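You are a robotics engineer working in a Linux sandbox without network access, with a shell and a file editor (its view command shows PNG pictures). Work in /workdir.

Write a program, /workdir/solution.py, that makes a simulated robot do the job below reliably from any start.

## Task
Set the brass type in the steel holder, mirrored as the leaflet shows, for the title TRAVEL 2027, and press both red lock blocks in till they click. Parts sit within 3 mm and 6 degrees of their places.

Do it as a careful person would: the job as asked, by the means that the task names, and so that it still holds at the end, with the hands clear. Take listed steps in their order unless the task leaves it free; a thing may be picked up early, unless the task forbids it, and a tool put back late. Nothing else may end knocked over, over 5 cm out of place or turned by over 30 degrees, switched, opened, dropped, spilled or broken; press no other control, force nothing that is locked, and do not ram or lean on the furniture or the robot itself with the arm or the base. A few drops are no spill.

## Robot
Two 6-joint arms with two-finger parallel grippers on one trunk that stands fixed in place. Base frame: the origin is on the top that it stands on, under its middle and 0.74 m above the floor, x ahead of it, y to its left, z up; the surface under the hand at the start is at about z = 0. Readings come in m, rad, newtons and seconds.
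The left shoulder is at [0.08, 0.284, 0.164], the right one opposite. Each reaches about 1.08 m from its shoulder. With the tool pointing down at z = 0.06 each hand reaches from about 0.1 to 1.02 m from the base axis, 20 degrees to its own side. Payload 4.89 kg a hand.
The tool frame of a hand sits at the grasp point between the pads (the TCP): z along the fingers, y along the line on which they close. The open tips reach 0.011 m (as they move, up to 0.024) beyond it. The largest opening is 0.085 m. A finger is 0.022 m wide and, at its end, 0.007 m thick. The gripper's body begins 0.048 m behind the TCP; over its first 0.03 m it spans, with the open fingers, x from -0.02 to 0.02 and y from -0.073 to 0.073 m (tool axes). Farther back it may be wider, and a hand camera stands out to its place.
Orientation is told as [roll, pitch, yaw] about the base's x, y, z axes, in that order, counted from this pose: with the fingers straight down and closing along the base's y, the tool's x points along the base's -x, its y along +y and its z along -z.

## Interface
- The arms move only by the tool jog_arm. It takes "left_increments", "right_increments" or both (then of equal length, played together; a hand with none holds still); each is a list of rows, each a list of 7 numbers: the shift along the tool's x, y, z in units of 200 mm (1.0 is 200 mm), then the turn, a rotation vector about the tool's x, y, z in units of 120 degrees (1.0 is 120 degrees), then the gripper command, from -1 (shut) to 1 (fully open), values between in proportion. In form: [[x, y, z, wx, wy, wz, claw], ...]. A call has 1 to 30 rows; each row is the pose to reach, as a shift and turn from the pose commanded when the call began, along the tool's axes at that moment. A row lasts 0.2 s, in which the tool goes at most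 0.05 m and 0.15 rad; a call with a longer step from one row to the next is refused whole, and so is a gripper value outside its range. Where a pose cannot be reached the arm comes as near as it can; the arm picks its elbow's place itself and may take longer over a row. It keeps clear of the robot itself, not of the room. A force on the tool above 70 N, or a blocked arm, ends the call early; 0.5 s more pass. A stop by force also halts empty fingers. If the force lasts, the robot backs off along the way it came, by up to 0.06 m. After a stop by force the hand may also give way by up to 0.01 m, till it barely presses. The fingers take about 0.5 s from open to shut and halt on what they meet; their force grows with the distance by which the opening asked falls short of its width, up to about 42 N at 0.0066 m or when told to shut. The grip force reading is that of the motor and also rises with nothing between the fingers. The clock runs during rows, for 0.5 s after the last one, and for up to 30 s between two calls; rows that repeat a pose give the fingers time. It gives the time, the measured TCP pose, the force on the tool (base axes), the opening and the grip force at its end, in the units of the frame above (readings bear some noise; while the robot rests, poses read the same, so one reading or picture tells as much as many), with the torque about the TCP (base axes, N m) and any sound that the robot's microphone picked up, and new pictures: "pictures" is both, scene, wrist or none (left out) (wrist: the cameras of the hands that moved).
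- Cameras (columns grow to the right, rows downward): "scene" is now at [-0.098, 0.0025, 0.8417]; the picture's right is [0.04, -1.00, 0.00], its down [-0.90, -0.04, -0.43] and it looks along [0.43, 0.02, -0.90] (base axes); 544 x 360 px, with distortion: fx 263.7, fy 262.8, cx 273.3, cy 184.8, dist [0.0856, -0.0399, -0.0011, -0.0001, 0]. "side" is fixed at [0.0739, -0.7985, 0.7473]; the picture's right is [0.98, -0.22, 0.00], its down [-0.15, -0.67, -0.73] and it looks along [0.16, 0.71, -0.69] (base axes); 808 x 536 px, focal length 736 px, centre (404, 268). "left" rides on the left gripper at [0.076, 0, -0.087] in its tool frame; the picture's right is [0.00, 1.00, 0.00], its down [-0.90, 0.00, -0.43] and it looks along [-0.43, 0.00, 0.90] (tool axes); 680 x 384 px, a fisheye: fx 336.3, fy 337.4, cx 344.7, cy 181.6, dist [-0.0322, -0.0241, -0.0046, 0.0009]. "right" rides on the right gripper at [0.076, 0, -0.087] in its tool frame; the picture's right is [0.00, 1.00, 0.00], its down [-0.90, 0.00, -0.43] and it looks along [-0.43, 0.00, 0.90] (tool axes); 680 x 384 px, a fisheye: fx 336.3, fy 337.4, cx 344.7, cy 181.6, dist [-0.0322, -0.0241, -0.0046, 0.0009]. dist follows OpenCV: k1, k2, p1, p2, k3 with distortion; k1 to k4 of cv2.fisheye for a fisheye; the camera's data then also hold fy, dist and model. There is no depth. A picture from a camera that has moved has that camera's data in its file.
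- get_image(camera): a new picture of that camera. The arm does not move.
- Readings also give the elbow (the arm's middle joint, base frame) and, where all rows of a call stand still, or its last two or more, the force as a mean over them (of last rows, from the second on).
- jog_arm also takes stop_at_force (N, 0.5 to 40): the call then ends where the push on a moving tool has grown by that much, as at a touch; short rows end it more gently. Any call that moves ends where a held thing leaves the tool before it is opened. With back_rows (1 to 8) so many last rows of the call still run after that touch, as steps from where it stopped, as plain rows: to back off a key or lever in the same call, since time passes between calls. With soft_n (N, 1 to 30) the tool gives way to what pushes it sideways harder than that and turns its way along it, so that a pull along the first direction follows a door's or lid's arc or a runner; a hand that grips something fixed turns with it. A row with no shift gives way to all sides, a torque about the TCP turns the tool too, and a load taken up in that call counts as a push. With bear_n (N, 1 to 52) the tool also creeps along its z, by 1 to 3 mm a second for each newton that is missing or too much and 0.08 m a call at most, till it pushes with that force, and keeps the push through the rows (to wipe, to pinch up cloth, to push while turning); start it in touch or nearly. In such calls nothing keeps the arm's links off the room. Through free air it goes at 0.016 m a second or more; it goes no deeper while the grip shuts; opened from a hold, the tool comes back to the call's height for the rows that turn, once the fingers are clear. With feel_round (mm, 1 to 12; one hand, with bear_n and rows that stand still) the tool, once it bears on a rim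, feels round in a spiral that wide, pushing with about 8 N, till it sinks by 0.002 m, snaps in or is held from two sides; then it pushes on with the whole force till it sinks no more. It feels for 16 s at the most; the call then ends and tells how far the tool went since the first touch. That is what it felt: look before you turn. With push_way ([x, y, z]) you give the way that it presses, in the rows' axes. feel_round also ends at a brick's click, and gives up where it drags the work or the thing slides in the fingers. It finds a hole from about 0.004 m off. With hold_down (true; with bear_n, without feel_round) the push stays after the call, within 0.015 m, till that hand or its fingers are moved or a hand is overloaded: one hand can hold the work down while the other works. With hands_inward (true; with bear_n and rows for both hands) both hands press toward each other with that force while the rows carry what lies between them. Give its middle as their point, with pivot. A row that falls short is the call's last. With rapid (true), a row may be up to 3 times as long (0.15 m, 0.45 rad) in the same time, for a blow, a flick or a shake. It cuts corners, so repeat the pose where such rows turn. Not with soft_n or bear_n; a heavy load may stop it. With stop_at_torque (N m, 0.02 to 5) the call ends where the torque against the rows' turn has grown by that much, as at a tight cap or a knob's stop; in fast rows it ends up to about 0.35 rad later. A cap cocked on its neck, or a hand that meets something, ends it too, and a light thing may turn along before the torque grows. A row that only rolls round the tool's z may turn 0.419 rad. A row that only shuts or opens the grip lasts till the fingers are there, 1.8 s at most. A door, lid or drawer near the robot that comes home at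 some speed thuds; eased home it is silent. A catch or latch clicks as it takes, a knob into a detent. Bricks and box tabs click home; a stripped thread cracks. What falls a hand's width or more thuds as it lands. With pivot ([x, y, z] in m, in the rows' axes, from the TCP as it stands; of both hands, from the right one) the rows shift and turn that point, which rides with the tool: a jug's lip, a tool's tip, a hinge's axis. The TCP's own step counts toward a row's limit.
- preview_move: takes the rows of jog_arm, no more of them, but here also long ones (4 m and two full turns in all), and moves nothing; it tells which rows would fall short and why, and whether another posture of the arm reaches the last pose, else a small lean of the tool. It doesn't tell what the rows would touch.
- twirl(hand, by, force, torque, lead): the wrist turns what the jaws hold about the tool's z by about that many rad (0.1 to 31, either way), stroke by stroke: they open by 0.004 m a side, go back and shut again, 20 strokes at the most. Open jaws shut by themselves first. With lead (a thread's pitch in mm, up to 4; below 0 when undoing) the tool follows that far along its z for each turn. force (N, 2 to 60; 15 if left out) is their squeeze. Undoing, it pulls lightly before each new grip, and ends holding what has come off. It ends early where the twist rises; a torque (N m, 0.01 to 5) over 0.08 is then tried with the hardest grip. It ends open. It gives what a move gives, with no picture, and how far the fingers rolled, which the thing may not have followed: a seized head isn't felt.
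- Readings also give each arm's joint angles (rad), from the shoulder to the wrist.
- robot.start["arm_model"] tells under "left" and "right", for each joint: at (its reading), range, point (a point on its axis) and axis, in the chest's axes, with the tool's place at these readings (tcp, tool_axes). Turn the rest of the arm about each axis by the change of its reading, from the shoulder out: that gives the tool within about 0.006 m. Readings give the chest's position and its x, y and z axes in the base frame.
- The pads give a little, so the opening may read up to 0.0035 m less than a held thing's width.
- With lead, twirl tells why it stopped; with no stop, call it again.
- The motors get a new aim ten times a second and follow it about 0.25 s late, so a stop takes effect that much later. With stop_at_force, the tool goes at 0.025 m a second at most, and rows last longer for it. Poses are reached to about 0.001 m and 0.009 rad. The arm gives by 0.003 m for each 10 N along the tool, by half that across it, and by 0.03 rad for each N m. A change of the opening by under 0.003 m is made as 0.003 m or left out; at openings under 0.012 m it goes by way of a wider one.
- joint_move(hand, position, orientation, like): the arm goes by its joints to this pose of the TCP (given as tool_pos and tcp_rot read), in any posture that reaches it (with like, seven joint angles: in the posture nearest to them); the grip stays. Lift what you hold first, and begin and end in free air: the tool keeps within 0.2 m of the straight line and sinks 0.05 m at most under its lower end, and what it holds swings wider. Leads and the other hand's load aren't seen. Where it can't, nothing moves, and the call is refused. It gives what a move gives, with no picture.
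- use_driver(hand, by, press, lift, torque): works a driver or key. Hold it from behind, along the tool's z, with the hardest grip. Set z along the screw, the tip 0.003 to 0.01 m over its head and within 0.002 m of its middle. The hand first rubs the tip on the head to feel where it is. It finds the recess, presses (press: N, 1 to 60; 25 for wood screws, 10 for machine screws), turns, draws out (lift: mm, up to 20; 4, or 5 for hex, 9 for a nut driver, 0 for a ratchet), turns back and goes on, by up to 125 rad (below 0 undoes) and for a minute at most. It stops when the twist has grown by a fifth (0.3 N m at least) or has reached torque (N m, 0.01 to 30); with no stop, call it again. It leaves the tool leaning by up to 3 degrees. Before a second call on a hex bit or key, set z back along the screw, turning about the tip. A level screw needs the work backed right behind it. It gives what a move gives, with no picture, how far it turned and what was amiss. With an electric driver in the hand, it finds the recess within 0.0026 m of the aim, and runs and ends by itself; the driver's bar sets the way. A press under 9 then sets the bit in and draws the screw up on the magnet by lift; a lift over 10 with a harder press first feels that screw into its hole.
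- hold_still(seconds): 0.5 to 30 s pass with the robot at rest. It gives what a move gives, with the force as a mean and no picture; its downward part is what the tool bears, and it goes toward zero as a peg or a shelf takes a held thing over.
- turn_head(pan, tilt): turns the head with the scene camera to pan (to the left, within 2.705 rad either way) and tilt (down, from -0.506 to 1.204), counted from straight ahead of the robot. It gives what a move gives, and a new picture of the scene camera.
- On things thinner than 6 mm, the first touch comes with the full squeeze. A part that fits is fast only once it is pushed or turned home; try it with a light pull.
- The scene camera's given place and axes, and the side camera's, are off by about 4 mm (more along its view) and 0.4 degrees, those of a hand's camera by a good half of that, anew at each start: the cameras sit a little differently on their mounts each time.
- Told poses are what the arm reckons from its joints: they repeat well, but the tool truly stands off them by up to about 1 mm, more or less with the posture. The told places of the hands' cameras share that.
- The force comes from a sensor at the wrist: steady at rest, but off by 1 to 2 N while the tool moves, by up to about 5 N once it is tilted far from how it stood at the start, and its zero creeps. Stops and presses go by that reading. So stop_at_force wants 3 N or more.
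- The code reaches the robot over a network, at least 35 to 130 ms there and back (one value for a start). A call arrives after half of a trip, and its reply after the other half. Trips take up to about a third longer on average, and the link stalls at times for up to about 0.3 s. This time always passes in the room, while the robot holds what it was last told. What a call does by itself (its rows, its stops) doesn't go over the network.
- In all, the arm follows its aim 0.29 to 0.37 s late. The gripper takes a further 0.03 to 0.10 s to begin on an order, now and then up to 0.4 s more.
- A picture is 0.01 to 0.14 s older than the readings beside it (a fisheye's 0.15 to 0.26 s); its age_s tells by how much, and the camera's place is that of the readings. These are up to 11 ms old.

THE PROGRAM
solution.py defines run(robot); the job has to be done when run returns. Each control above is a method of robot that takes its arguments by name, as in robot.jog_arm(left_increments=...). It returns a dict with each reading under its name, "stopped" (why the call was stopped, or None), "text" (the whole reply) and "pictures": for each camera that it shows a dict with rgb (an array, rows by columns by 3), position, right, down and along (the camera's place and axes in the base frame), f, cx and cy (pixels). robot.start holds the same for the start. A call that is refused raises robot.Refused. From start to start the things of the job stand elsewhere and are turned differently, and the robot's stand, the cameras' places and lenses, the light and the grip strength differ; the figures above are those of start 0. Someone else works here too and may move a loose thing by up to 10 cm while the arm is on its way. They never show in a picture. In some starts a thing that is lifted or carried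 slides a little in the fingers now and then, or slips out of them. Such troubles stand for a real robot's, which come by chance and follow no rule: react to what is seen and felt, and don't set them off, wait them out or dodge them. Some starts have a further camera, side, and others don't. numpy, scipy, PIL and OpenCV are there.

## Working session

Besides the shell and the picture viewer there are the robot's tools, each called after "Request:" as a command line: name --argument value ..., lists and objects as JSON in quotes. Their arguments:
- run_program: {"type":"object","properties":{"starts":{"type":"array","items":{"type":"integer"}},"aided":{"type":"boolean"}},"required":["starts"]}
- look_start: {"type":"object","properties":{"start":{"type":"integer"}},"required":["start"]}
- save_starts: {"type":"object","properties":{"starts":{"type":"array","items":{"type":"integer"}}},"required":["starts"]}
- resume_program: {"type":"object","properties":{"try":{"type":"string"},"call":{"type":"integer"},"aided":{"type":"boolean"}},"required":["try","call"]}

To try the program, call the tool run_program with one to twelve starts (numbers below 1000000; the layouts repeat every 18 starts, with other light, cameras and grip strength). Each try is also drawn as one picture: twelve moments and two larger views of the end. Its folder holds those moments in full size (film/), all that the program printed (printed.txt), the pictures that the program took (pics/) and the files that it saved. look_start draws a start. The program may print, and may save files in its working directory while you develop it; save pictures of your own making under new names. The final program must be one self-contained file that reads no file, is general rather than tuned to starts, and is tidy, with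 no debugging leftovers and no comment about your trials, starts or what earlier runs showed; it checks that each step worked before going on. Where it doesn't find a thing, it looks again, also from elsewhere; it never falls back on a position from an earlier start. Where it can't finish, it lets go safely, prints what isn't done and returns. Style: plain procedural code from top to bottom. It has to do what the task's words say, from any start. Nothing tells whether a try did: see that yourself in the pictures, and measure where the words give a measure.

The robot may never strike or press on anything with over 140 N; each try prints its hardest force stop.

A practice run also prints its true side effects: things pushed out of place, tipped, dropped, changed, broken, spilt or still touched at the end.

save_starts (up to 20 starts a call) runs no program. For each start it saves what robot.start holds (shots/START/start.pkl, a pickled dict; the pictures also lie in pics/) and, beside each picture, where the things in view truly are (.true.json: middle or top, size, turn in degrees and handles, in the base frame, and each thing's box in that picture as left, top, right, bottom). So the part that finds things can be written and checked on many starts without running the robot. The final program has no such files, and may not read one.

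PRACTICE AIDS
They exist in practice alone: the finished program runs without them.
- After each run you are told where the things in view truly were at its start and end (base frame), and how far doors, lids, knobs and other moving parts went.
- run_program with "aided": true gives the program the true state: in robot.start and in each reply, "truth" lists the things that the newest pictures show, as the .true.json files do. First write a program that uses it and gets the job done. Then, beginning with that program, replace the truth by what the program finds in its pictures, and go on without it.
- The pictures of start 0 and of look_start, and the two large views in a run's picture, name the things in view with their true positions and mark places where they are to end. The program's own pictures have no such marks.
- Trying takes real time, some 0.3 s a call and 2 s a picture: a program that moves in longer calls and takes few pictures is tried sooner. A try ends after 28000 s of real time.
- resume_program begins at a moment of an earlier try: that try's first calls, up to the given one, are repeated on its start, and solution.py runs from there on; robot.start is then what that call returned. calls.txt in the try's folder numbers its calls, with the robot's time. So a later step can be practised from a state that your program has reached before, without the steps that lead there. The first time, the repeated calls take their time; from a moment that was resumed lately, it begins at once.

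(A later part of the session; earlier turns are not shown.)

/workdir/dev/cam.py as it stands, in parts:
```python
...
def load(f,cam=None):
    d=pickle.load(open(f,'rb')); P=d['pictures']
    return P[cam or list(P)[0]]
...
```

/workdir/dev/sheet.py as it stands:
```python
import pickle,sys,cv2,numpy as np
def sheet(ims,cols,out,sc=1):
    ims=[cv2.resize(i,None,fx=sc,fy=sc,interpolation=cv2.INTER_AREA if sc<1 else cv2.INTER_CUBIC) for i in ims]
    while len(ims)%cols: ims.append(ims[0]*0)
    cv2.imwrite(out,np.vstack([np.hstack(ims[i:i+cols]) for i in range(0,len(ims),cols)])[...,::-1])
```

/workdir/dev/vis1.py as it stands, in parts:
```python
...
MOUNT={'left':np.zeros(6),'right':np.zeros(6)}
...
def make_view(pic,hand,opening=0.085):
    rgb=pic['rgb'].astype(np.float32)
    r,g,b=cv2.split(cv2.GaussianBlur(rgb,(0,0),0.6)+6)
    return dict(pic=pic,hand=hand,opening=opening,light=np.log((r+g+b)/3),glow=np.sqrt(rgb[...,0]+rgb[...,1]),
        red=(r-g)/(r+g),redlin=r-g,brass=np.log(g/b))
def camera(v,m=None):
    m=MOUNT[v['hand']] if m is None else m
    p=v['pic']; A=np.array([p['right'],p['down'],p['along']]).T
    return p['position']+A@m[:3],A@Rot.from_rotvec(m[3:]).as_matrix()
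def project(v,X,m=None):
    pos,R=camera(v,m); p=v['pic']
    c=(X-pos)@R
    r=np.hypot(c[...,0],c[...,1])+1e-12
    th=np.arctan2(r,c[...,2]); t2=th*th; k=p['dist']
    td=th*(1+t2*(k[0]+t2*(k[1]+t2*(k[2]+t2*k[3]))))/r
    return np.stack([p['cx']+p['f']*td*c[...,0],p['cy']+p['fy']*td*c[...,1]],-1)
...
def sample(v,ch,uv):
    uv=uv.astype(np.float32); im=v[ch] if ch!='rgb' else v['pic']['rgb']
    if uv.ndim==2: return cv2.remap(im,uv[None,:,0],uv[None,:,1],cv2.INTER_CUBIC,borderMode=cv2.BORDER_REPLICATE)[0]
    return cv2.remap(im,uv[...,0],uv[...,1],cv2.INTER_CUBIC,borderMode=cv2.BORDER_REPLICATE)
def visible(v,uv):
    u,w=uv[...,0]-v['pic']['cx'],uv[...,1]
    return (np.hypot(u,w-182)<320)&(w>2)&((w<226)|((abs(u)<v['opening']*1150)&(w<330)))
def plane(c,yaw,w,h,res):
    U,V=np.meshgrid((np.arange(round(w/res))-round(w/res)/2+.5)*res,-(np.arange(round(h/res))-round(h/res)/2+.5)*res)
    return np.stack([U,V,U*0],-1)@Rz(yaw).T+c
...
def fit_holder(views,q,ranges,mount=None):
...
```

```bash
cd /workdir/dev; cat > base2.py <<'E'
import numpy as np, cv2, pickle, os, sys, time
from scipy.spatial.transform import Rotation as Rot
DOWN=np.diag([-1.,1.,-1.])
SIDE={'left':1,'right':-1}
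S={}
def wrap(a): return (a+np.pi)%(2*np.pi)-np.pi
def Rz(a):
    c,s=np.cos(a),np.sin(a); return np.array([[c,-s,0],[s,c,0],[0,0,1.]])
def att(q): return Rot.from_rotvec([q[4],q[5],0]).as_matrix()@Rz(q[3])@DOWN
def note(r):
    S['r']={**S.get('r',{}),**r}; return r
def pose(h):
    r=S['r']; return np.array(r[h+'_tool_pos']),Rot.from_euler('xyz',r[h+'_tcp_rot']).as_matrix()@DOWN
def base(h): return np.array([0.06,0.42*SIDE[h],0])
def pan(h,p):
    d=p-base(h); rho=np.hypot(d[0],d[1])
    return np.arctan2(d[1],d[0])+SIDE[h]*np.arcsin(min(1,0.134/rho))
def measured(h,near):
    p,R=pose(h); z=-R[:,2]; ax=np.cross([0,0,1],z); n=np.linalg.norm(ax)
    lean=ax/max(n,1e-9)*np.arctan2(n,z[2])
    Y=Rot.from_rotvec(-lean).as_matrix()@R@DOWN
    return np.r_[p,near+wrap(np.arctan2(Y[1,0],Y[0,0])-near),lean[:2]]
def begin(robot):
    S['robot']=robot; note(robot.start)
    for h in SIDE:
        q=S['r'][h+'_joint angles']
        S[h]=dict(q=measured(h,SIDE[h]*(q[6]-q[0])),g=0.085)
def rows_of(h,path):
    a=S[h]; R=att(a['q'])
    return [[float(v) for v in [*(R.T@(q[:3]-a['q'][:3])/0.2),*(Rot.from_matrix(R.T@att(q)).as_rotvec()/np.radians(120)),a['g']/0.085*2-1]] for q in path]
def play(h,path,pic=False,say=False,**kw):
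    a=S[h]
    if pic: path=path+[path[-1]]*2
    while path:
        part,path=path[:18],path[18:]
        if pic and not path: kw['pictures']='wrist'
        r=note(S['robot'].jog_arm(**{h+'_increments':rows_of(h,part)},**kw))
        p,R=pose(h)
        if say: print('  t',r['clock'],'p',(p*1000).round(1),'aim',(part[-1][:3]*1000).round(1),'F',np.round(r[h+'_wrist_force'],1),'T',np.round(r[h+'_wrist_torque'],2),'w',r[h+'_width'],r[h+'_grip_force'],'|',r['stopped'],[l for l in r['text'].split('\n')[19:]])
        if r['stopped'] or np.linalg.norm(p-part[-1][:3])>0.003:
            if not say: print('STOP',h,r['stopped'],np.round(p-part[-1][:3],4),[l for l in r['text'].split('\n')[19:]])
            P=np.array([a['q']]+part); L=np.concatenate([np.linspace(P[i],P[i+1],200) for i in range(len(part))])
            a['q']=L[np.linalg.norm(L[:,:3]-p,axis=1).argmin()]
            break
        a['q']=part[-1]
    return r
def line(h,q0,q,step=0.04):
    q=np.r_[q,np.zeros(6-len(q))]
    f=pan(h,q[:3]-0.242*att(q)[:,2]); q[3]=f+wrap(q[3]-f)
    n=max(1,int(np.ceil(max(np.linalg.norm(q[:3]-q0[:3])/step,np.linalg.norm(q[3:]-q0[3:])/0.14))))
    return list(np.linspace(q0,q,n+1)[1:])
def go(h,*stops,g=None,step=0.04,**kw):
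    a=S[h]
    if g is not None: a['g']=g
    path=[a['q']]
    for q in stops: path+=line(h,path[-1],q,step)
    return play(h,path[1:],**kw)
def by(h,d,**kw):
    return go(h,S[h]['q']+np.r_[d,np.zeros(6-len(d))],**kw)
def polar(h,f,r,z):
    return base(h)+[r*np.cos(f)+SIDE[h]*0.134*np.sin(f),r*np.sin(f)-SIDE[h]*0.134*np.cos(f),z]
def swing(h,f1,r1,z1,roll1=0.):
    q=S[h]['q']; f0=-SIDE[h]*S['r'][h+'_joint angles'][0]; f0+=wrap(pan(h,q[:3])-f0)
    r0=np.sqrt(np.sum((q[:3]-base(h))[:2]**2)-0.134**2); z0=q[2]; w0=q[3]-f0
    n=max(1,int(np.ceil(max(np.linalg.norm([(f1-f0)*np.hypot(max(r0,r1),.134),r1-r0,z1-z0])/0.044,abs(f1+roll1-q[3])/0.14))))
    return play(h,[np.r_[polar(h,f0+(f1-f0)*t,r0+(r1-r0)*t,z0+(z1-z0)*t),f0+w0+(f1+roll1-f0-w0)*t,0,0] for t in np.arange(1,n+1)/n])
def park(h):
    q=S[h]['q']
    go(h,[q[0],q[1],max(0.36,q[2]),q[3]])
    swing(h,pan(h,S[h]['q'][:3]),0.35,0.5)
    swing(h,SIDE[h]*2.88,0.35,0.5)
def unpark(h):
    swing(h,-SIDE[h]*0.7,0.35,0.5)
def save(name):
    pickle.dump(S['r'],open(name+'.pkl','wb'))
E
cat > mech1.py <<'E'
def run(robot):
    begin(robot)
    T={}
    for t in robot.start['truth']: T[(t['name'],tuple(t['centre']))]=t
    T=list(T.values())
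    D=[]
    def shot(h,tag,*a,**k):
        r=go(h,*a,pic=True,**k)
        D.append(dict(tag=tag,hand=h,pic=r['pictures'][h],pose=pose(h),truth=r['truth'],g=S[h]['g']))
        return make_view(r['pictures'][h],h,S[h]['g'])
    hd=[t for t in T if 'holder' in t['name']][0]
    y=np.radians(hd['yaw']); c=np.array(hd['centre'])-0.025*np.array([-np.sin(y),np.cos(y),0])
    park('left'); h='right'; s=1
    q=S[h]['q']; go(h,[q[0],q[1],0.38,q[3]]); swing(h,0.7,0.35,0.5)
    go(h,[0.22,0.05,0.3,np.pi/2])
    f=pan(h,c); V=[]
    go(h,[c[0],c[1],0.15,f])
    for k,(dy,z) in enumerate([(-2.3,0.15),(-0.8,0.085),(0.8,0.15),(2.3,0.085)]):
        yaw=f+dy; back=0.076-(z+0.059)*0.28
        V.append(shot(h,'calib',[c[0]+back*np.cos(yaw),c[1]+back*np.sin(yaw),z,yaw]))
    H,sc,med=fit_holder(V,[c[0],c[1],y],[.006,.004,.003,.002,.0012,.001],h)
    print('holder',c,y,H,sc,med,MOUNT[h])
    types=[t for t in T if t['name'].endswith(' type') and t['tilt']==0 and np.linalg.norm((t['centre']-base('left'))[:2])>0.17 and np.linalg.norm((t['centre']-base('right'))[:2])>0.3]
    locks=[t for t in T if 'lock' in t['name'] and t['centre'][1]>0]
    print(len(types),locks)
    Rh=Rz(H[2]); hx,hy=Rh[:,0],Rh[:,1]; C=np.array([H[0],H[1],0])
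    flip=np.pi*(np.cos(H[2]-f)<0)
    errs=[0,0.001,-0.001,0.0018,0,0]
    for k,t in enumerate(types[:6]):
        print('TYPE',t)
        p=np.array(t['centre']); ty=np.radians(t['yaw']); top=t['foot_top_z'][1]
        p=p-0.003*Rz(ty)[:,0]
        go(h,[0.23,p[1],0.11,ty+flip]); shot(h,'near',[p[0],p[1],top+0.045,ty+flip],g=0.034)
        go(h,[p[0],p[1],top+0.028,ty+flip])
        go(h,[p[0],p[1],top+0.013,ty+flip],stop_at_force=4,say=True)
        by(h,[0,0,0],g=0.0,say=True)
        z0=pose(h)[0][2]-top
        by(h,[0,0,0.06]); 
        xs=0.066-0.009-0.018*k-0.003-0.005
        P=C+hx*xs+hy*(0.022+errs[k])
        go(h,[0.23,S[h]['q'][1],0.11,ty+flip],[P[0],P[1],0.11,H[2]+flip])
        v=shot(h,'over',[P[0],P[1],0.085,H[2]+flip])
        go(h,[P[0],P[1],0.055+z0,H[2]+flip],say=True)
        print(' lateral',((pose(h)[0]-C)@hy-0.022)*1000)
        go(h,[P[0],P[1],0.039+z0,H[2]+flip],stop_at_force=4,say=True)
        print(' top at',(pose(h)[0][2]-z0)*1000,' lateral',((pose(h)[0]-C)@hy-0.022)*1000)
        if pose(h)[0][2]-z0>0.046:
            by(h,[0,0,0],bear_n=8,feel_round=3,say=True)
            print(' top at',(pose(h)[0][2]-z0)*1000,' lateral',((pose(h)[0]-C)@hy-0.022)*1000)
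            S[h]['q']=measured(h,S[h]['q'][3])
        by(h,[0,0,0.001],say=True)
        by(h,hx*0.009,stop_at_force=4,say=True)
        print(' along',((pose(h)[0]-C)@hx+0.003)*1000,'want',57-18*k)
        by(h,[0,0,0],g=0.032,say=True)
        v=shot(h,'after',S[h]['q']+[0,0,0.05,0,0,0])
        print([ (u['name'],u['centre'],u['yaw']) for u in S['r']['truth'] if u['name']==t['name'] or 'holder' in u['name']])
    for t in locks[:1]:
        p=np.array(t['centre']); ty=np.radians(t['yaw']); top=t['foot_top_z'][1]
        if np.cos(ty-1.57)<0: ty+=np.pi
        go(h,[0.23,p[1],0.11,ty]); shot(h,'near',[p[0],p[1],top+0.045,ty],g=0.034)
        go(h,[p[0],p[1],top+0.028,ty])
        go(h,[p[0],p[1],top+0.016,ty],stop_at_force=4,say=True)
        by(h,[0,0,0],g=0.0,say=True); z0=pose(h)[0][2]-top
        shot(h,'held',S[h]['q']+[0,0,0.06,0,0,0])
        P=C+hx*(-0.054)+hy*0.022
        go(h,[0.23,S[h]['q'][1],0.11,ty],[P[0],P[1],0.11,H[2]+flip])
        v=shot(h,'over',[P[0],P[1],0.085,H[2]+flip])
        go(h,[P[0],P[1],0.058+z0,H[2]+flip],say=True)
        go(h,[P[0],P[1],0.042+z0,H[2]+flip],stop_at_force=4,say=True)
        print(' top at',(pose(h)[0][2]-z0)*1000,' lateral',((pose(h)[0]-C)@hy-0.022)*1000)
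        if pose(h)[0][2]-z0>0.052:
            by(h,[0,0,0],bear_n=8,feel_round=3,say=True)
            print(' top at',(pose(h)[0][2]-z0)*1000,' lateral',((pose(h)[0]-C)@hy-0.022)*1000)
            S[h]['q']=measured(h,S[h]['q'][3])
        by(h,[0,0,0],g=0.032,say=True)
        v=shot(h,'after',S[h]['q']+[0,0,0.04,0,0,0])
        print([ (u['name'],u['centre'],u['yaw'],u['foot_top_z']) for u in S['r']['truth'] if u['name']==t['name'] or 'holder' in u['name']])
        by(h,[0,0,0],g=0.0,say=True)
        by(h,[0,0,-0.04],stop_at_force=4,say=True)
        for F in (10,20,30,40,50):
            q=S[h]['q']; r=play(h,[q]*6,bear_n=F,say=True); S[h]['q']=np.r_[q[:2],pose(h)[0][2],q[3:]]
            print({k:v for k,v in r.items() if 'sound' in k or 'hear' in k})
        v=shot(h,'after',S[h]['q']+[0,0,0.04,0,0,0],g=0.04)
        print([ (u['name'],u['centre'],u['yaw'],u['foot_top_z']) for u in S['r']['truth'] if u['name']==t['name'] or 'holder' in u['name']])
    pickle.dump(dict(D=D,T=T),open('data.pkl','wb'))
E
cat base2.py vis1.py mech1.py > ../solution.py; cd ..; python3 - <<'E'
import pickle,numpy as np
for s in range(18):
    st=pickle.load(open(f'shots/{s}/start.pkl','rb'))
    import json,glob
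    T={}
    for f in glob.glob(f'shots/{s}/pics/*.true.json'):
        j=json.load(open(f)); j=j if isinstance(j,list) else j.get('things',j)
        for t in j: T[(t['name'],tuple(t['centre']))]=t
    T=list(T.values())
    types=[t for t in T if t['name'].endswith(' type') and t['tilt']==0 and np.hypot(t['centre'][0]-.06,t['centre'][1]-.42)>0.17 and np.hypot(t['centre'][0]-.06,t['centre'][1]+.42)>0.3]
    print(s,len(T),len(types),[(t['centre'],t['yaw']) for t in T if 'lock' in t['name']],[(t['centre'][:2],t['yaw']) for t in T if 'holder' in t['name']])
E
```

```text
0 16 7 [([0.159, 0.268, 0.021], -90.0), ([0.166, -0.327, 0.021], -90.0)] [([0.195, -0.033], 91.0)]
1 16 5 [([0.173, 0.217, 0.021], -91.0), ([0.228, -0.43, 0.013], -17.0)] [([0.2, -0.09], -79.0)]
2 16 7 [([0.121, 0.26, 0.013], 177.0), ([0.171, -0.275, 0.021], -84.0)] [([0.216, 0.028], -80.0)]
3 16 5 [([0.143, 0.31, 0.021], -78.0), ([0.218, -0.324, 0.013], -16.0)] [([0.184, 0.005], -5.0)]
4 16 5 [([0.259, 0.363, 0.013], -166.0), ([0.193, -0.318, 0.013], -177.0)] [([0.182, 0.022], -83.0)]
5 16 5 [([0.159, 0.318, 0.021], -90.0), ([0.159, -0.278, 0.021], -90.0)] [([0.156, 0.034], 95.0)]
6 16 4 [([0.236, 0.412, 0.013], 62.0), ([0.167, -0.227, 0.021], -88.0)] [([0.192, 0.066], -90.0)]
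7 16 6 [([0.148, 0.365, 0.013], 126.0), ([0.159, -0.278, 0.021], -90.0)] [([0.197, 0.015], -102.0)]
8 16 6 [([0.222, 0.361, 0.013], 167.0), ([0.127, -0.32, 0.013], 108.0)] [([0.164, 0.0], 175.0)]
9 16 5 [([0.159, 0.318, 0.021], -90.0), ([0.159, -0.278, 0.021], -90.0)] [([0.229, 0.012], -88.0)]
10 16 6 [([0.159, 0.218, 0.021], -90.0), ([0.256, -0.415, 0.013], -34.0)] [([0.202, -0.068], 82.0)]
11 16 6 [([0.205, 0.366, 0.013], 131.0), ([0.241, -0.328, 0.013], -82.0)] [([0.192, 0.024], -90.0)]
12 16 7 [([0.159, 0.318, 0.021], -90.0), ([0.125, -0.32, 0.013], -133.0)] [([0.226, 0.02], 99.0)]
13 16 5 [([0.25, 0.26, 0.013], -69.0), ([0.159, -0.378, 0.021], -90.0)] [([0.185, -0.081], -20.0)]
14 16 5 [([0.25, 0.312, 0.013], 160.0), ([0.159, -0.328, 0.021], -90.0)] [([0.2, -0.03], 170.0)]
15 16 6 [([0.159, 0.318, 0.021], -90.0), ([0.159, -0.278, 0.021], -90.0)] [([0.208, 0.026], 21.0)]
16 16 7 [([0.225, 0.367, 0.013], -141.0), ([0.159, -0.278, 0.021], -90.0)] [([0.212, 0.011], -89.0)]
17 16 5 [([0.239, 0.309, 0.013], 170.0), ([0.238, -0.377, 0.013], 28.0)] [([0.218, -0.041], -86.0)]
```

Request:
run_program --starts '[0]' --aided true

```text
start 0: the program ran to its end; ended at 248 s after 129 calls; force stops 0; side effects: none; picture: runs/010_start0/film.png
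truly, at the start (base frame, m): steel type holder middle [0.195, -0.033, 0.015], turned 91.0 degrees; letter t type middle [0.221, 0.164, 0.02], turned -90.0 degrees; letter r type middle [0.228, -0.327, 0.02], turned -90.0 degrees; letter a type middle [0.159, 0.216, 0.02], turned -90.0 degrees; letter v type middle [0.228, -0.223, 0.02], turned -90.0 degrees; letter e type middle [0.254, 0.317, 0.012], turned -179.0 degrees; letter l type middle [0.166, -0.275, 0.02], turned -90.0 degrees; diamond type middle [0.228, -0.275, 0.02], turned -90.0 degrees; figure two type middle [0.217, 0.31, 0.012], turned 75.0 degrees; figure nought type middle [0.221, 0.216, 0.02], turned -90.0 degrees; figure two type middle [0.228, -0.171, 0.02], turned -90.0 degrees; figure seven type middle [0.222, -0.368, 0.012], turned 160.0 degrees; diamond type middle [0.221, 0.112, 0.02], turned -90.0 degrees; red lock block middle [0.159, 0.268, 0.021], turned -90.0 degrees; red lock block middle [0.166, -0.327, 0.021], turned -90.0 degrees; type leaflet middle [0.435, -0.018, 0.133], turned -102.0 degrees
truly, at the end (base frame, m): steel type holder middle [0.195, -0.033, 0.015], turned 91.0 degrees; letter t type middle [0.197, 0.024, 0.03], turned 91.0 degrees; letter r type middle [0.228, -0.327, 0.02], turned -90.0 degrees; letter a type middle [0.197, 0.006, 0.03], turned 91.0 degrees; letter v type middle [0.228, -0.223, 0.02], turned -90.0 degrees; letter e type middle [0.198, -0.012, 0.03], turned 91.0 degrees; letter l type middle [0.166, -0.275, 0.02], turned -90.0 degrees; diamond type middle [0.228, -0.275, 0.02], turned -90.0 degrees; figure two type middle [0.198, -0.03, 0.03], turned 91.0 degrees; figure nought type middle [0.198, -0.048, 0.03], turned 91.0 degrees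; figure two type middle [0.199, -0.066, 0.03], turned 91.0 degrees; figure seven type middle [0.222, -0.368, 0.012], turned 160.0 degrees; diamond type middle [0.221, 0.112, 0.02], turned -90.0 degrees; red lock block middle [0.199, -0.087, 0.031], turned -90.0 degrees; red lock block middle [0.166, -0.327, 0.021], turned -90.0 degrees; right type case middle [0.197, -0.249, 0.006], turned -90.0 degrees
e now lies on the row's line, as far along as the tool got ['chest axes: [[1.0, 0.0, 0.0], [0.0, 1.0, 0.0], [0.0, 0.0, 1.0]]', 'head pan, tilt: [0.04, 1.122]', 'heard: snap', "stopped in row 2 (right hand): the force on the tool changed by as much as was asked; the commanded pose now lies on the row's line, as far along as the tool got"]
  t 237.8 p [200.  -86.1  67.9] aim [199.6 -86.1  68.3] F [-1.6 -2.1  9. ] T [-0.03  0.04  0.01] w 0.0 31.7 | None ["right joints allow a turn about the tool's z of: [3.84, -2.269]", 'chest position: [0.0, -0.0001, 0.1639]', 'chest axes: [[1.0, 0.0, 0.0001], [0.0, 1.0, 0.0], [-0.0001, 0.0, 1.0]]', 'head pan, tilt: [0.04, 1.122]']
{}
  t 239.8 p [200.1 -86.1  67.9] aim [199.6 -86.1  67.9] F [-3.4 -4.5 20.9] T [-0.09  0.15 -0.01] w 0.0 31.8 | None ["right joints allow a turn about the tool's z of: [3.84, -2.269]", 'chest position: [0.0, -0.0001, 0.1639]', 'chest axes: [[1.0, 0.0, 0.0001], [0.0, 1.0, -0.0001], [-0.0001, 0.0001, 1.0]]', 'head pan, tilt: [0.04, 1.122]']
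{}
  t 241.8 p [200.1 -86.1  67.9] aim [199.6 -86.1  67.9] F [-5.2 -6.4 29.4] T [-0.12  0.14  0.02] w 0.0 31.2 | None ["right joints allow a turn about the tool's z of: [3.84, -2.269]", 'chest position: [0.0, -0.0001, 0.1639]', 'chest axes: [[1.0, 0.0, 0.0002], [0.0, 1.0, -0.0001], [-0.0002, 0.0001, 1.0]]', 'head pan, tilt: [0.04, 1.122]']
{}
  t 243.8 p [200.1 -86.   67.8] aim [199.6 -86.1  67.9] F [-7.4 -8.8 41.2] T [-0.17  0.18  0.03] w 0.0 32.1 | None ["right joints allow a turn about the tool's z of: [3.84, -2.269]", 'chest position: [0.0, -0.0001, 0.1639]', 'chest axes: [[1.0, 0.0, 0.0003], [0.0, 1.0, -0.0001], [-0.0003, 0.0001, 1.0]]', 'head pan, tilt: [0.04, 1.122]']
{}
  t 245.8 p [200.1 -86.   67.8] aim [199.6 -86.1  67.8] F [ -8.9 -10.5  49.7] T [-0.19  0.21  0.02] w 0.0 32.3 | None ["right joints allow a turn about the tool's z of: [3.84, -2.269]", 'chest position: [0.0, -0.0001, 0.1639]', 'chest axes: [[1.0, 0.0, 0.0003], [0.0, 1.0, -0.0001], [-0.0003, 0.0001, 1.0]]', 'head pan, tilt: [0.04, 1.122]']
{}
STOP right None [-0.0003 -0.     -0.0173] ["right joints allow a turn about the tool's z of: [3.84, -2.269]", 'chest position: [0.0, -0.0001, 0.1639]', 'chest axes: [[1.0, 0.0, 0.0], [0.0, 1.0, 0.0], [0.0, 0.0, 1.0]]', 'head pan, tilt: [0.04, 1.122]']
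[('steel type holder', [0.195, -0.033, 0.015], 91.0, [0.0, 0.029]), ('red lock block', [0.199, -0.087, 0.031], -90.0, [0.018, 0.044]), ('red lock block', [0.166, -0.327, 0.021], -90.0, [0.008, 0.034])]
```

```bash
cd /workdir; sed -e "s/\[\"right joints allow[^\"]*\", //; s/'chest position[^']*', //; s/'chest axes[^']*', //; s/'head pan[^']*'//; s/\"stopped in row.*//; s/the force on the tool changed.*as the tool got/TOUCH/" runs/010_start0/printed.txt | cut -c1-230
```

```text
holder [ 0.21999619 -0.03256369  0.015     ] 1.5882496193148399 [ 0.22043589 -0.03162276  1.59196981] 0.895397489539749 0.18518162474843405 [-7.92920255e-04 -2.18494325e-03 -5.62490057e-03 -4.84783569e-03
 -9.60533568e-04 -2.49056905e-06]
7 [{'name': 'red lock block', 'centre': [0.159, 0.268, 0.021], 'size': [0.022, 0.025, 0.026], 'yaw': -90.0, 'tilt': 0, 'foot_top_z': [0.008, 0.034]}]
TYPE {'name': 'letter t type', 'centre': [0.221, 0.164, 0.02], 'size': [0.018, 0.025, 0.023], 'yaw': -90.0, 'tilt': 0, 'foot_top_z': [0.008, 0.031]}
  t 46.3 p [220.8 166.9  44.2] aim [221. 167.  44.] F [0.2 0.  0.4] T [ 0.02  0.02 -0.02] w 0.0343 0.1 | None []
  t 47.5 p [220.8 166.9  44.2] aim [221. 167.  44.] F [-0.1 -0.1  0.4] T [-0.01  0.01 -0.02] w 0.0254 41.7 | None ]
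  t 57.4 p [197.6  16.5  68.6] aim [197.4  16.9  68.2] F [ 0.4  0.2 -0.6] T [-0.03  0.04 -0.01] w 0.0254 41.9 | None []
 lateral -0.18808338736467714
  t 59.1 p [197.2  15.9  54.3] aim [197.4  16.9  52.2] F [-0.2 -0.3  0.5] T [ 0.05 -0.01  0.  ] w 0.0254 41.6 | stopped in row 1 (right hand): TOUCH [, 
 top at 41.099999999999994  lateral 0.22453009333467042
  t 60.1 p [197.1  16.7  55.3] aim [197.4  16.9  55.3] F [-0.2  0.  -0.6] T [-0.01 -0.06  0.  ] w 0.0254 42.2 | None []
  t 61.5 p [196.8  23.   55. ] aim [197.2  25.9  55.3] F [ 0.3 -1.6 -0.5] T [ 0.04  0.03 -0.01] w 0.0254 42.5 | stopped in row 1 (right hand): TOUCH [, 
 along 58.1109363597449 want 57
  t 62.7 p [196.8  23.   55.4] aim [197.3  23.   55.3] F [ 0.  -0.1  0.2] T [ 0.06 -0.01 -0.03] w 0.0324 0.0 | None ]
[('steel type holder', [0.195, -0.033, 0.015], 91.0), ('letter t type', [0.197, 0.024, 0.03], 91.0)]
TYPE {'name': 'letter a type', 'centre': [0.159, 0.216, 0.02], 'size': [0.018, 0.025, 0.023], 'yaw': -90.0, 'tilt': 0, 'foot_top_z': [0.008, 0.031]}
  t 74.5 p [158.7 218.3  44. ] aim [159. 219.  44.] F [0.1 0.1 0.1] T [0.01 0.01 0.01] w 0.0324 0.0 | None []
  t 75.7 p [158.8 219.3  44.1] aim [159. 219.  44.] F [ 0.5 -0.4  0.9] T [0.04 0.01 0.  ] w 0.0254 42.6 | None ]
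  t 86.0 p [196.5  -1.1  68.2] aim [196.8  -1.1  68.1] F [ 0.4  0.  -0.6] T [0.02 0.05 0.01] w 0.0254 41.5 | None []
 lateral 1.2842955062191026
  t 87.3 p [197.2  -0.8  63.4] aim [196.8  -1.1  52.1] F [ 0.4 -0.3 -0.8] T [ 0.04 -0.01 -0.04] w 0.0254 41.8 | stopped in row 1 (right hand): TOUCH [, 
 top at 50.3  lateral 0.5781008407787016
  t 93.4 p [197.9  -1.6  54.3] aim [196.8  -1.1  63.4] F [-1.   0.1  0.8] T [-0.01  0.01 -0.04] w 0.0254 41.7 | stopped in row 1 (right hand): it sank and bears again, or is held from two sides; the commanded pose is now the measu
 top at 41.2  lateral -0.10480473351271932
  t 94.5 p [197.8  -1.7  54.9] aim [197.9  -1.6  55.3] F [ 0.2  0.1 -0.5] T [-0.01  0.03 -0.04] w 0.0254 41.7 | None []
  t 95.8 p [197.6   4.8  54.8] aim [197.7   7.4  55.3] F [ 0.9 -1.4 -1.2] T [-0.02  0.01 -0.04] w 0.0254 42.1 | stopped in row 1 (right hand): TOUCH [, 
 along 39.898078365605784 want 39
  t 97.0 p [197.6   4.8  54.9] aim [197.8   4.8  55.3] F [0.3 0.2 0.1] T [-0.02  0.02 -0.03] w 0.0324 0.0 | None ]
[('steel type holder', [0.195, -0.033, 0.015], 91.0), ('letter a type', [0.197, 0.006, 0.03], 92.0)]
TYPE {'name': 'letter e type', 'centre': [0.254, 0.317, 0.012], 'size': [0.018, 0.025, 0.023], 'yaw': -179.0, 'tilt': 0, 'foot_top_z': [0.0, 0.023]}
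  t 105.8 p [257.  317.   36.1] aim [257.  317.1  36. ] F [-0.1  0.1  0.5] T [ 0.   -0.02  0.  ] w 0.0324 0.0 | None []
  t 107.0 p [257.  316.9  36.1] aim [257.  317.1  36. ] F [ 0.1 -0.1  0.6] T [-0.03  0.04  0.01] w 0.0254 41.9 | None ]
  t 114.0 p [199.5 -19.4  68.2] aim [199.2 -19.1  68.1] F [ 0.2 -0.2 -0.6] T [0.04 0.   0.01] w 0.0254 42.0 | None []
 lateral -1.327586255210112
  t 115.3 p [199.7 -19.   64.2] aim [199.2 -19.1  52.1] F [ 0.1 -0.1  0.8] T [ 0.06  0.   -0.01] w 0.0254 42.0 | stopped in row 1 (right hand): TOUCH [, 
 top at 51.099999999999994  lateral -1.536010185664214
  t 120.0 p [198.5 -20.3  54.3] aim [199.2 -19.1  64.2] F [ 0.  -0.4  1.2] T [ 0.08 -0.05 -0.01] w 0.0254 42.0 | stopped in row 1 (right hand): it sank and bears again, or is held from two sides; the commanded pose is now the meas
 top at 41.2  lateral -0.3087556940885028
  t 121.0 p [198.2 -20.2  54.9] aim [198.5 -20.3  55.3] F [ 0.  -0.2 -0.6] T [ 0.06 -0.02  0.01] w 0.0254 41.4 | None []
  t 122.3 p [198.2 -14.   55. ] aim [198.3 -11.3  55.3] F [ 0.3 -1.9 -0.2] T [0.   0.03 0.01] w 0.0254 42.2 | stopped in row 1 (right hand): TOUCH [, 
 along 21.089589241566678 want 21
  t 123.5 p [198.2 -14.   55. ] aim [198.4 -14.   55.3] F [ 0.2 -0.6 -0.1] T [ 0.09 -0.02 -0.02] w 0.0324 0.1 | None ]
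[('steel type holder', [0.195, -0.033, 0.015], 91.0), ('letter e type', [0.198, -0.012, 0.03], 91.0)]
TYPE {'name': 'figure two type', 'centre': [0.217, 0.31, 0.012], 'size': [0.018, 0.025, 0.023], 'yaw': 75.0, 'tilt': 0, 'foot_top_z': [0.0, 0.023]}
  t 131.8 p [216.  306.8  35.5] aim [216.2 307.1  36. ] F [0.3 0.2 0.5] T [ 0.    0.03 -0.02] w 0.0324 0.1 | None []
  t 132.9 p [216.  306.7  35.6] aim [216.2 307.1  36. ] F [ 0.  -0.3  0.7] T [ 0.02  0.   -0.02] w 0.0254 41.4 | None ]
  t 139.4 p [196.3 -36.9  67.4] aim [196.7 -37.1  67.6] F [ 0.2 -0.2 -0.7] T [ 0.05  0.02 -0.01] w 0.0254 41.4 | None []
 lateral 2.2422047336503983
  t 140.6 p [196.4 -37.   63.7] aim [196.7 -37.1  51.6] F [ 0.3 -0.3  1. ] T [0.04 0.05 0.01] w 0.0254 41.5 | stopped in row 1 (right hand): TOUCH [, 
 top at 51.10000000000001  lateral 2.1443443387367154
  t 145.1 p [198.1 -37.   53.7] aim [196.7 -37.1  63.7] F [0.8 0.1 0.7] T [ 0.02  0.09 -0.02] w 0.0254 41.8 | stopped in row 1 (right hand): it sank and bears again, or is held from two sides; the commanded pose is now the measure
 top at 41.099999999999994  lateral 0.44472539342814077
  t 146.1 p [198.2 -36.8  54.4] aim [198.1 -37.   54.7] F [ 0.3 -0.1 -0.8] T [ 0.02  0.04 -0.03] w 0.0254 41.6 | None []
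  t 147.4 p [198.  -33.6  54.5] aim [197.9 -28.   54.7] F [ 0.1 -1.3 -1. ] T [ 0.02  0.   -0.04] w 0.0254 41.8 | stopped in row 1 (right hand): TOUCH [, 
 along 1.498216958218007 want 3
  t 148.6 p [198.1 -33.4  54.8] aim [198.  -33.6  54.7] F [ 0.2 -0.4  0. ] T [ 0.05  0.03 -0.02] w 0.0324 0.1 | None ]
[('steel type holder', [0.195, -0.033, 0.015], 91.0), ('figure two type', [0.198, -0.03, 0.03], 91.0), ('figure two type', [0.228, -0.171, 0.02], -90.0)]
TYPE {'name': 'figure nought type', 'centre': [0.221, 0.216, 0.02], 'size': [0.018, 0.025, 0.023], 'yaw': -90.0, 'tilt': 0, 'foot_top_z': [0.008, 0.031]}
  t 160.4 p [221.5 219.3  44.4] aim [221. 219.  44.] F [0.3 0.  0.2] T [ 0.01  0.04 -0.01] w 0.0324 0.1 | None []
  t 161.5 p [221.6 219.2  44.3] aim [221. 219.  44.] F [0.2 0.  0.1] T [0.02 0.   0.  ] w 0.0254 41.6 | None ]
  t 171.6 p [199.3 -55.5  68.5] aim [198.9 -55.1  68.3] F [ 0.  -0.2 -0.4] T [ 0.04 -0.01 -0.02] w 0.0254 41.6 | None []
 lateral -0.36332545746544864
  t 172.8 p [199.4 -54.9  63.6] aim [198.9 -55.1  52.3] F [-0.4  0.  -1.3] T [ 0.    0.   -0.02] w 0.0254 42.2 | stopped in row 1 (right hand): TOUCH [, 
 top at 50.300000000000004  lateral -0.4760061831103196
  t 179.5 p [198.1 -53.8  54.3] aim [198.9 -55.1  63.6] F [ 0.3 -0.1 -0.2] T [ 0.07 -0.07 -0.01] w 0.0254 41.8 | stopped in row 1 (right hand): it sank and bears again, or is held from two sides; the commanded pose is now the meas
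 top at 41.0  lateral 0.8004133309766279
  t 180.5 p [198.  -53.7  55.3] aim [198.1 -53.8  55.3] F [-0.1 -0.4 -0.9] T [ 0.06 -0.05  0.  ] w 0.0254 41.7 | None []
  t 181.8 p [198.  -49.3  54.8] aim [197.9 -44.8  55.3] F [ 0.6 -1.7 -0.9] T [ 0.1  -0.03 -0.04] w 0.0254 42.2 | stopped in row 1 (right hand): TOUCH [, 
 along -14.198263889631686 want -15
  t 183.4 p [198.  -49.3  55.1] aim [198.  -49.3  55.3] F [-0.2 -0.6  0.1] T [ 0.1  -0.06 -0.05] w 0.0324 0.0 | None ]
[('steel type holder', [0.195, -0.033, 0.015], 91.0), ('figure nought type', [0.198, -0.048, 0.03], 91.0)]
TYPE {'name': 'figure two type', 'centre': [0.228, -0.171, 0.02], 'size': [0.018, 0.025, 0.023], 'yaw': -90.0, 'tilt': 0, 'foot_top_z': [0.008, 0.031]}
  t 195.1 p [ 227.8 -167.8   43.8] aim [ 228. -168.   44.] F [-0.2 -0.2  0.5] T [ 0.04 -0.02 -0.02] w 0.0324 0.1 | None []
  t 196.3 p [ 227.8 -167.8   43.8] aim [ 228. -168.   44.] F [-0.3 -0.5  0.5] T [0.1 0.  0. ] w 0.0254 41.7 | None ]
  t 206.3 p [199.6 -73.5  68.4] aim [199.3 -73.1  67.8] F [ 0.1 -0.6 -0.8] T [0.1  0.   0.02] w 0.0254 41.8 | None []
 lateral -0.28216399371794665
  t 207.9 p [199.4 -73.6  53.7] aim [199.3 -73.1  51.8] F [-0.1 -0.5  0.7] T [ 0.07 -0.03 -0.01] w 0.0254 42.1 | stopped in row 1 (right hand): TOUCH [, 
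 top at 40.9  lateral -0.08009163357718466
  t 208.9 p [199.1 -73.8  54.3] aim [199.3 -73.1  54.7] F [ 0.1 -0.3 -0.8] T [ 0.06 -0.01  0.  ] w 0.0254 41.8 | None []
  t 210.3 p [199.3 -67.2  54.5] aim [199.1 -64.1  54.7] F [-0.1 -1.3 -0.6] T [ 0.09  0.   -0.02] w 0.0254 42.1 | stopped in row 1 (right hand): TOUCH [, 
 along -32.121775079238624 want -33
  t 211.5 p [199.3 -67.2  54.5] aim [199.2 -67.2  54.7] F [ 0.4 -0.6 -0.1] T [ 0.1   0.04 -0.01] w 0.0324 0.0 | None ]
[('steel type holder', [0.195, -0.033, 0.015], 91.0), ('figure two type', [0.198, -0.03, 0.03], 91.0), ('figure two type', [0.199, -0.066, 0.03], 91.0)]
  t 219.6 p [158.8 268.   50.9] aim [159. 268.  50.] F [-0.2 -0.5  0.2] T [ 0.1  -0.03 -0.01] w 0.0324 0.1 | None []
  t 220.8 p [158.8 268.   50.9] aim [159. 268.  50.] F [-0.1 -0.7  0.4] T [0.11 0.   0.02] w 0.0164 40.9 | None ]
  t 227.8 p [199.7 -86.5  75.5] aim [199.6 -86.1  74.9] F [-0.4 -0.4 -0.6] T [ 0.08 -0.08  0.  ] w 0.0164 41.8 | None []
  t 229.4 p [199.7 -86.4  62.8] aim [199.6 -86.1  58.9] F [-0.7 -1.2  1.6] T [ 0.06 -0.03 -0.01] w 0.0164 42.0 | stopped in row 1 (right hand): TOUCH [, 
 top at 45.9  lateral -0.10902405526135722
  t 230.6 p [199.6 -86.4  62.7] aim [199.6 -86.1  62.8] F [-0.1 -0.3 -0.1] T [ 0.05 -0.04 -0.01] w 0.032 0.1 | None ]
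[('steel type holder', [0.195, -0.033, 0.015], 91.0, [0.0, 0.029]), ('red lock block', [0.199, -0.087, 0.032], -90.0, [0.019, 0.045]), ('red lock block', [0.166, -0.327, 0.021], -90.0, [0.008, 0.034])]
  t 233.4 p [199.6 -86.5 102.4] aim [199.6 -86.1 102.8] F [-0.1 -0.3 -0.5] T [ 0.06 -0.06 -0.02] w 0.0 33.1 | None ]
  t 235.8 p [200.  -86.2  68.3] aim [199.6 -86.1  62.8] F [ 0.4 -0.4  0.1] T [0.07 0.04 0.  ] w 0.0 33.0 | stopped in row 2 (right hand): TOUCH [, 'heard: snap', 
  t 237.8 p [200.  -86.1  67.9] aim [199.6 -86.1  68.3] F [-1.6 -2.1  9. ] T [-0.03  0.04  0.01] w 0.0 31.7 | None ]
{}
  t 239.8 p [200.1 -86.1  67.9] aim [199.6 -86.1  67.9] F [-3.4 -4.5 20.9] T [-0.09  0.15 -0.01] w 0.0 31.8 | None ]
{}
  t 241.8 p [200.1 -86.1  67.9] aim [199.6 -86.1  67.9] F [-5.2 -6.4 29.4] T [-0.12  0.14  0.02] w 0.0 31.2 | None ]
{}
  t 243.8 p [200.1 -86.   67.8] aim [199.6 -86.1  67.9] F [-7.4 -8.8 41.2] T [-0.17  0.18  0.03] w 0.0 32.1 | None ]
{}
  t 245.8 p [200.1 -86.   67.8] aim [199.6 -86.1  67.8] F [ -8.9 -10.5  49.7] T [-0.19  0.21  0.02] w 0.0 32.3 | None ]
{}
STOP right None [-0.0003 -0.     -0.0173] ]
[('steel type holder', [0.195, -0.033, 0.015], 91.0, [0.0, 0.029]), ('red lock block', [0.199, -0.087, 0.031], -90.0, [0.018, 0.044]), ('red lock block', [0.166, -0.327, 0.021], -90.0, [0.008, 0.034])]
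```

View /workdir/runs/010_start0/film.png

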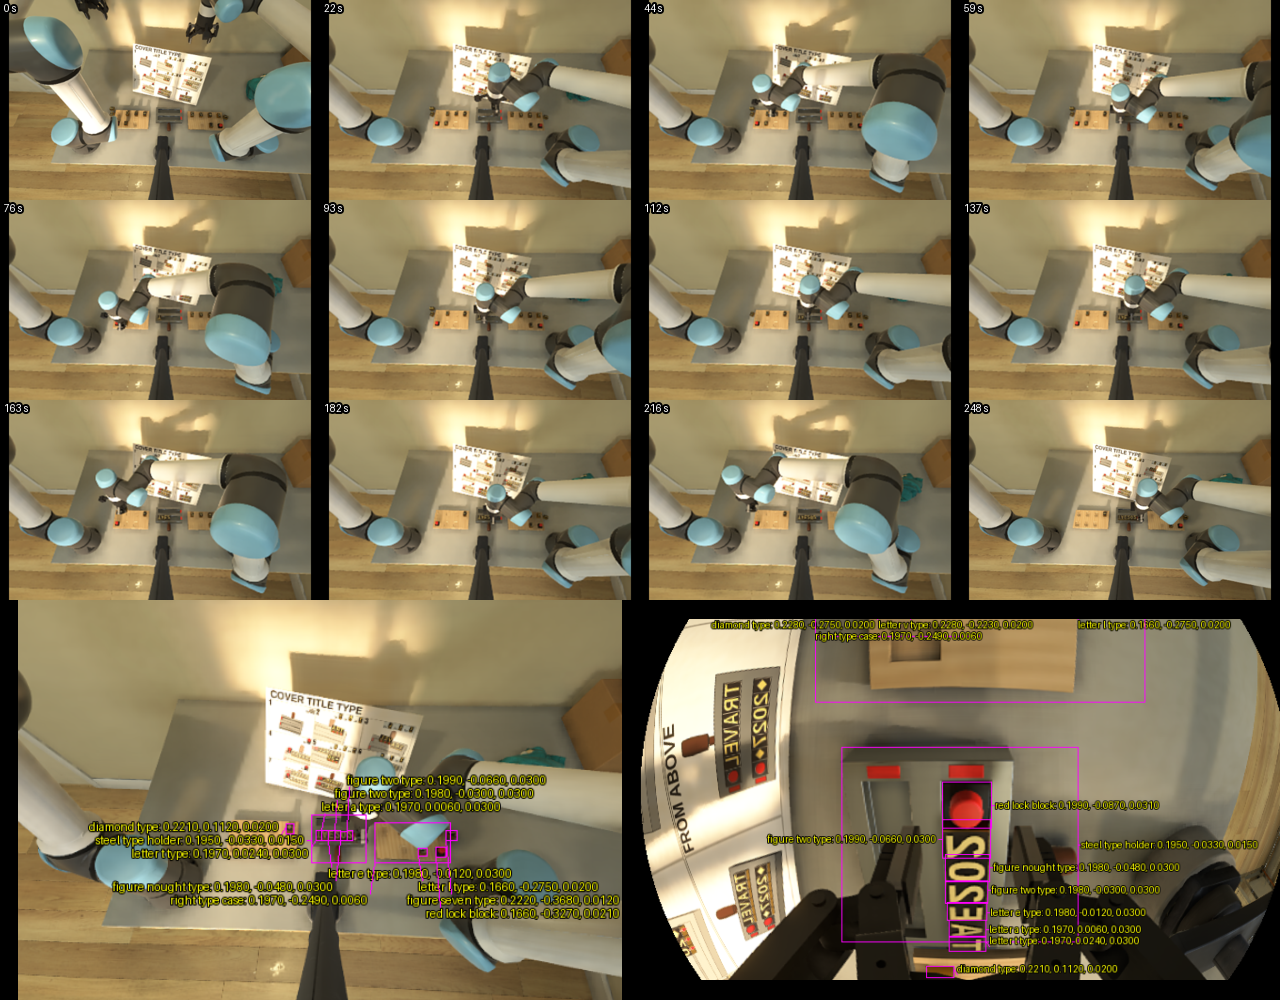

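```bash
cd /workdir/dev; python3 - <<'E'
import pickle
from sheet import sheet
F=pickle.load(open('../runs/010_start0/data.pkl','rb'))
D=F['D']
print([d['tag'] for d in D])
sheet([D[i]['pic']['rgb'][:, 140:540] for i in [4,5,6,11,20,21,22,23,24,25,26,10]],4,'/tmp/a.png',1.0)
E
```

```text
['calib', 'calib', 'calib', 'calib', 'near', 'over', 'after', 'near', 'over', 'after', 'near', 'over', 'after', 'near', 'over', 'after', 'near', 'over', 'after', 'near', 'over', 'after', 'near', 'held', 'over', 'after', 'after']
```

View /tmp/a.png

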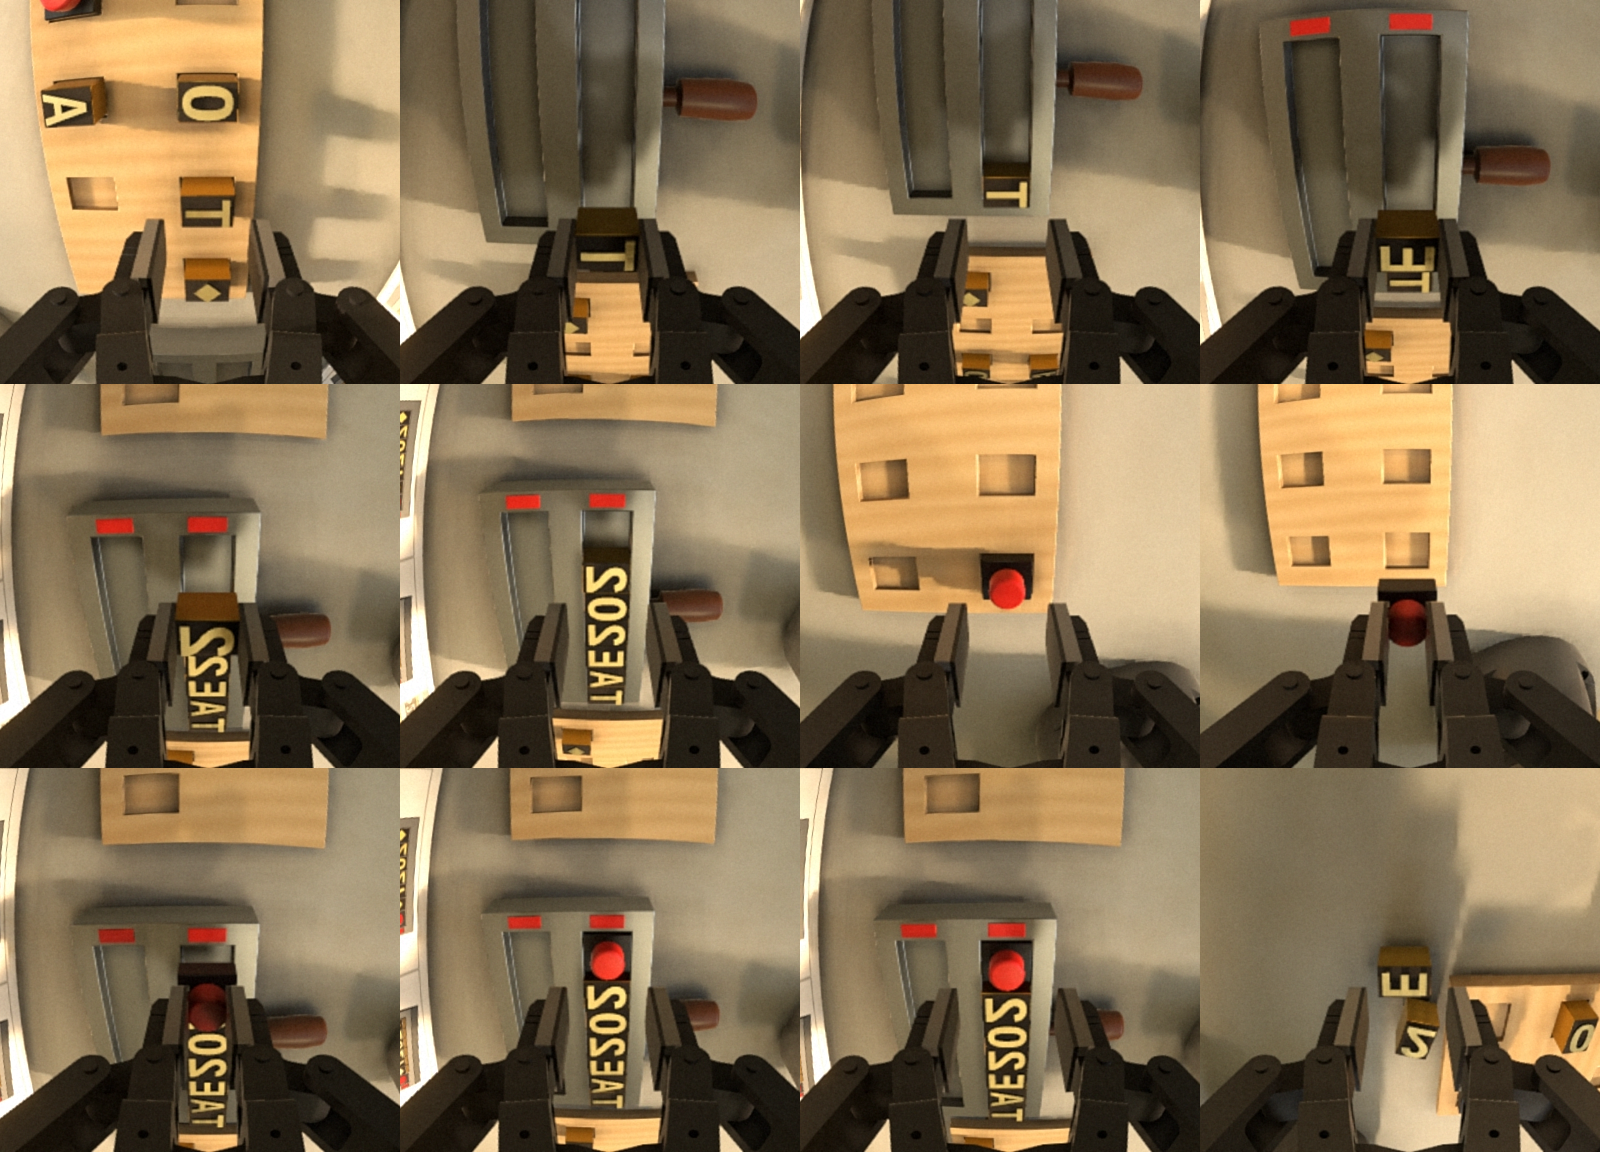

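```bash
cd /workdir/dev; cat > t4.py <<'E'
from vis1 import *
from sheet import sheet
M=pickle.load(open('mounts.pkl','rb'))
crops={}
for s in [1,6,9,11,12,13]:
    F=pickle.load(open(f'../runs/009_start{s}/data.pkl','rb'))
    for d in F['D']:
        h=d['hand']; MOUNT[h]=M[s,h]; v=make_view(d['pic'],h,d['g'])
        for t in F['T']:
            if not (t['name'].endswith(' type') or 'lock' in t['name']) or t['tilt']: continue
            c=np.array([*t['centre'][:2],t['foot_top_z'][1]]); pos,_=camera(v)
            r=pos-c; dist=np.linalg.norm(r)
            if dist>0.19 or r[2]/dist<0.85: continue
            X=plane(c,np.radians(t['yaw']),0.032,0.036,0.0002); uv=project(v,X)
            if not visible(v,uv).all(): continue
            crops.setdefault(t['name'],[]).append((dist,sample(v,'rgb',uv)))
ims=[]
for k,L in sorted(crops.items()):
    L.sort(key=lambda x:x[0]); print(k,len(L),[round(x[0],3) for x in L[:9]])
    ims+=[x[1] for x in L[:9]]+[L[0][1]*0]*(9-len(L[:9]))
sheet(ims,9,'/tmp/a.png',0.85)
pickle.dump(crops,open('crops.pkl','wb'))
E
python3 t4.py
```

```text
diamond type 5 [np.float64(0.133), np.float64(0.137), np.float64(0.139), np.float64(0.148), np.float64(0.157)]
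figure nought type 5 [np.float64(0.138), np.float64(0.145), np.float64(0.148), np.float64(0.153), np.float64(0.155)]
figure seven type 3 [np.float64(0.15), np.float64(0.154), np.float64(0.156)]
figure two type 6 [np.float64(0.132), np.float64(0.135), np.float64(0.139), np.float64(0.14), np.float64(0.151), np.float64(0.155)]
letter a type 1 [np.float64(0.149)]
letter e type 6 [np.float64(0.128), np.float64(0.135), np.float64(0.139), np.float64(0.139), np.float64(0.144), np.float64(0.188)]
letter l type 5 [np.float64(0.132), np.float64(0.137), np.float64(0.142), np.float64(0.145), np.float64(0.157)]
letter r type 4 [np.float64(0.128), np.float64(0.129), np.float64(0.157), np.float64(0.166)]
letter t type 3 [np.float64(0.137), np.float64(0.154), np.float64(0.155)]
letter v type 5 [np.float64(0.134), np.float64(0.135), np.float64(0.135), np.float64(0.152), np.float64(0.152)]
red lock block 6 [np.float64(0.125), np.float64(0.126), np.float64(0.133), np.float64(0.14), np.float64(0.152), np.float64(0.153)]
```

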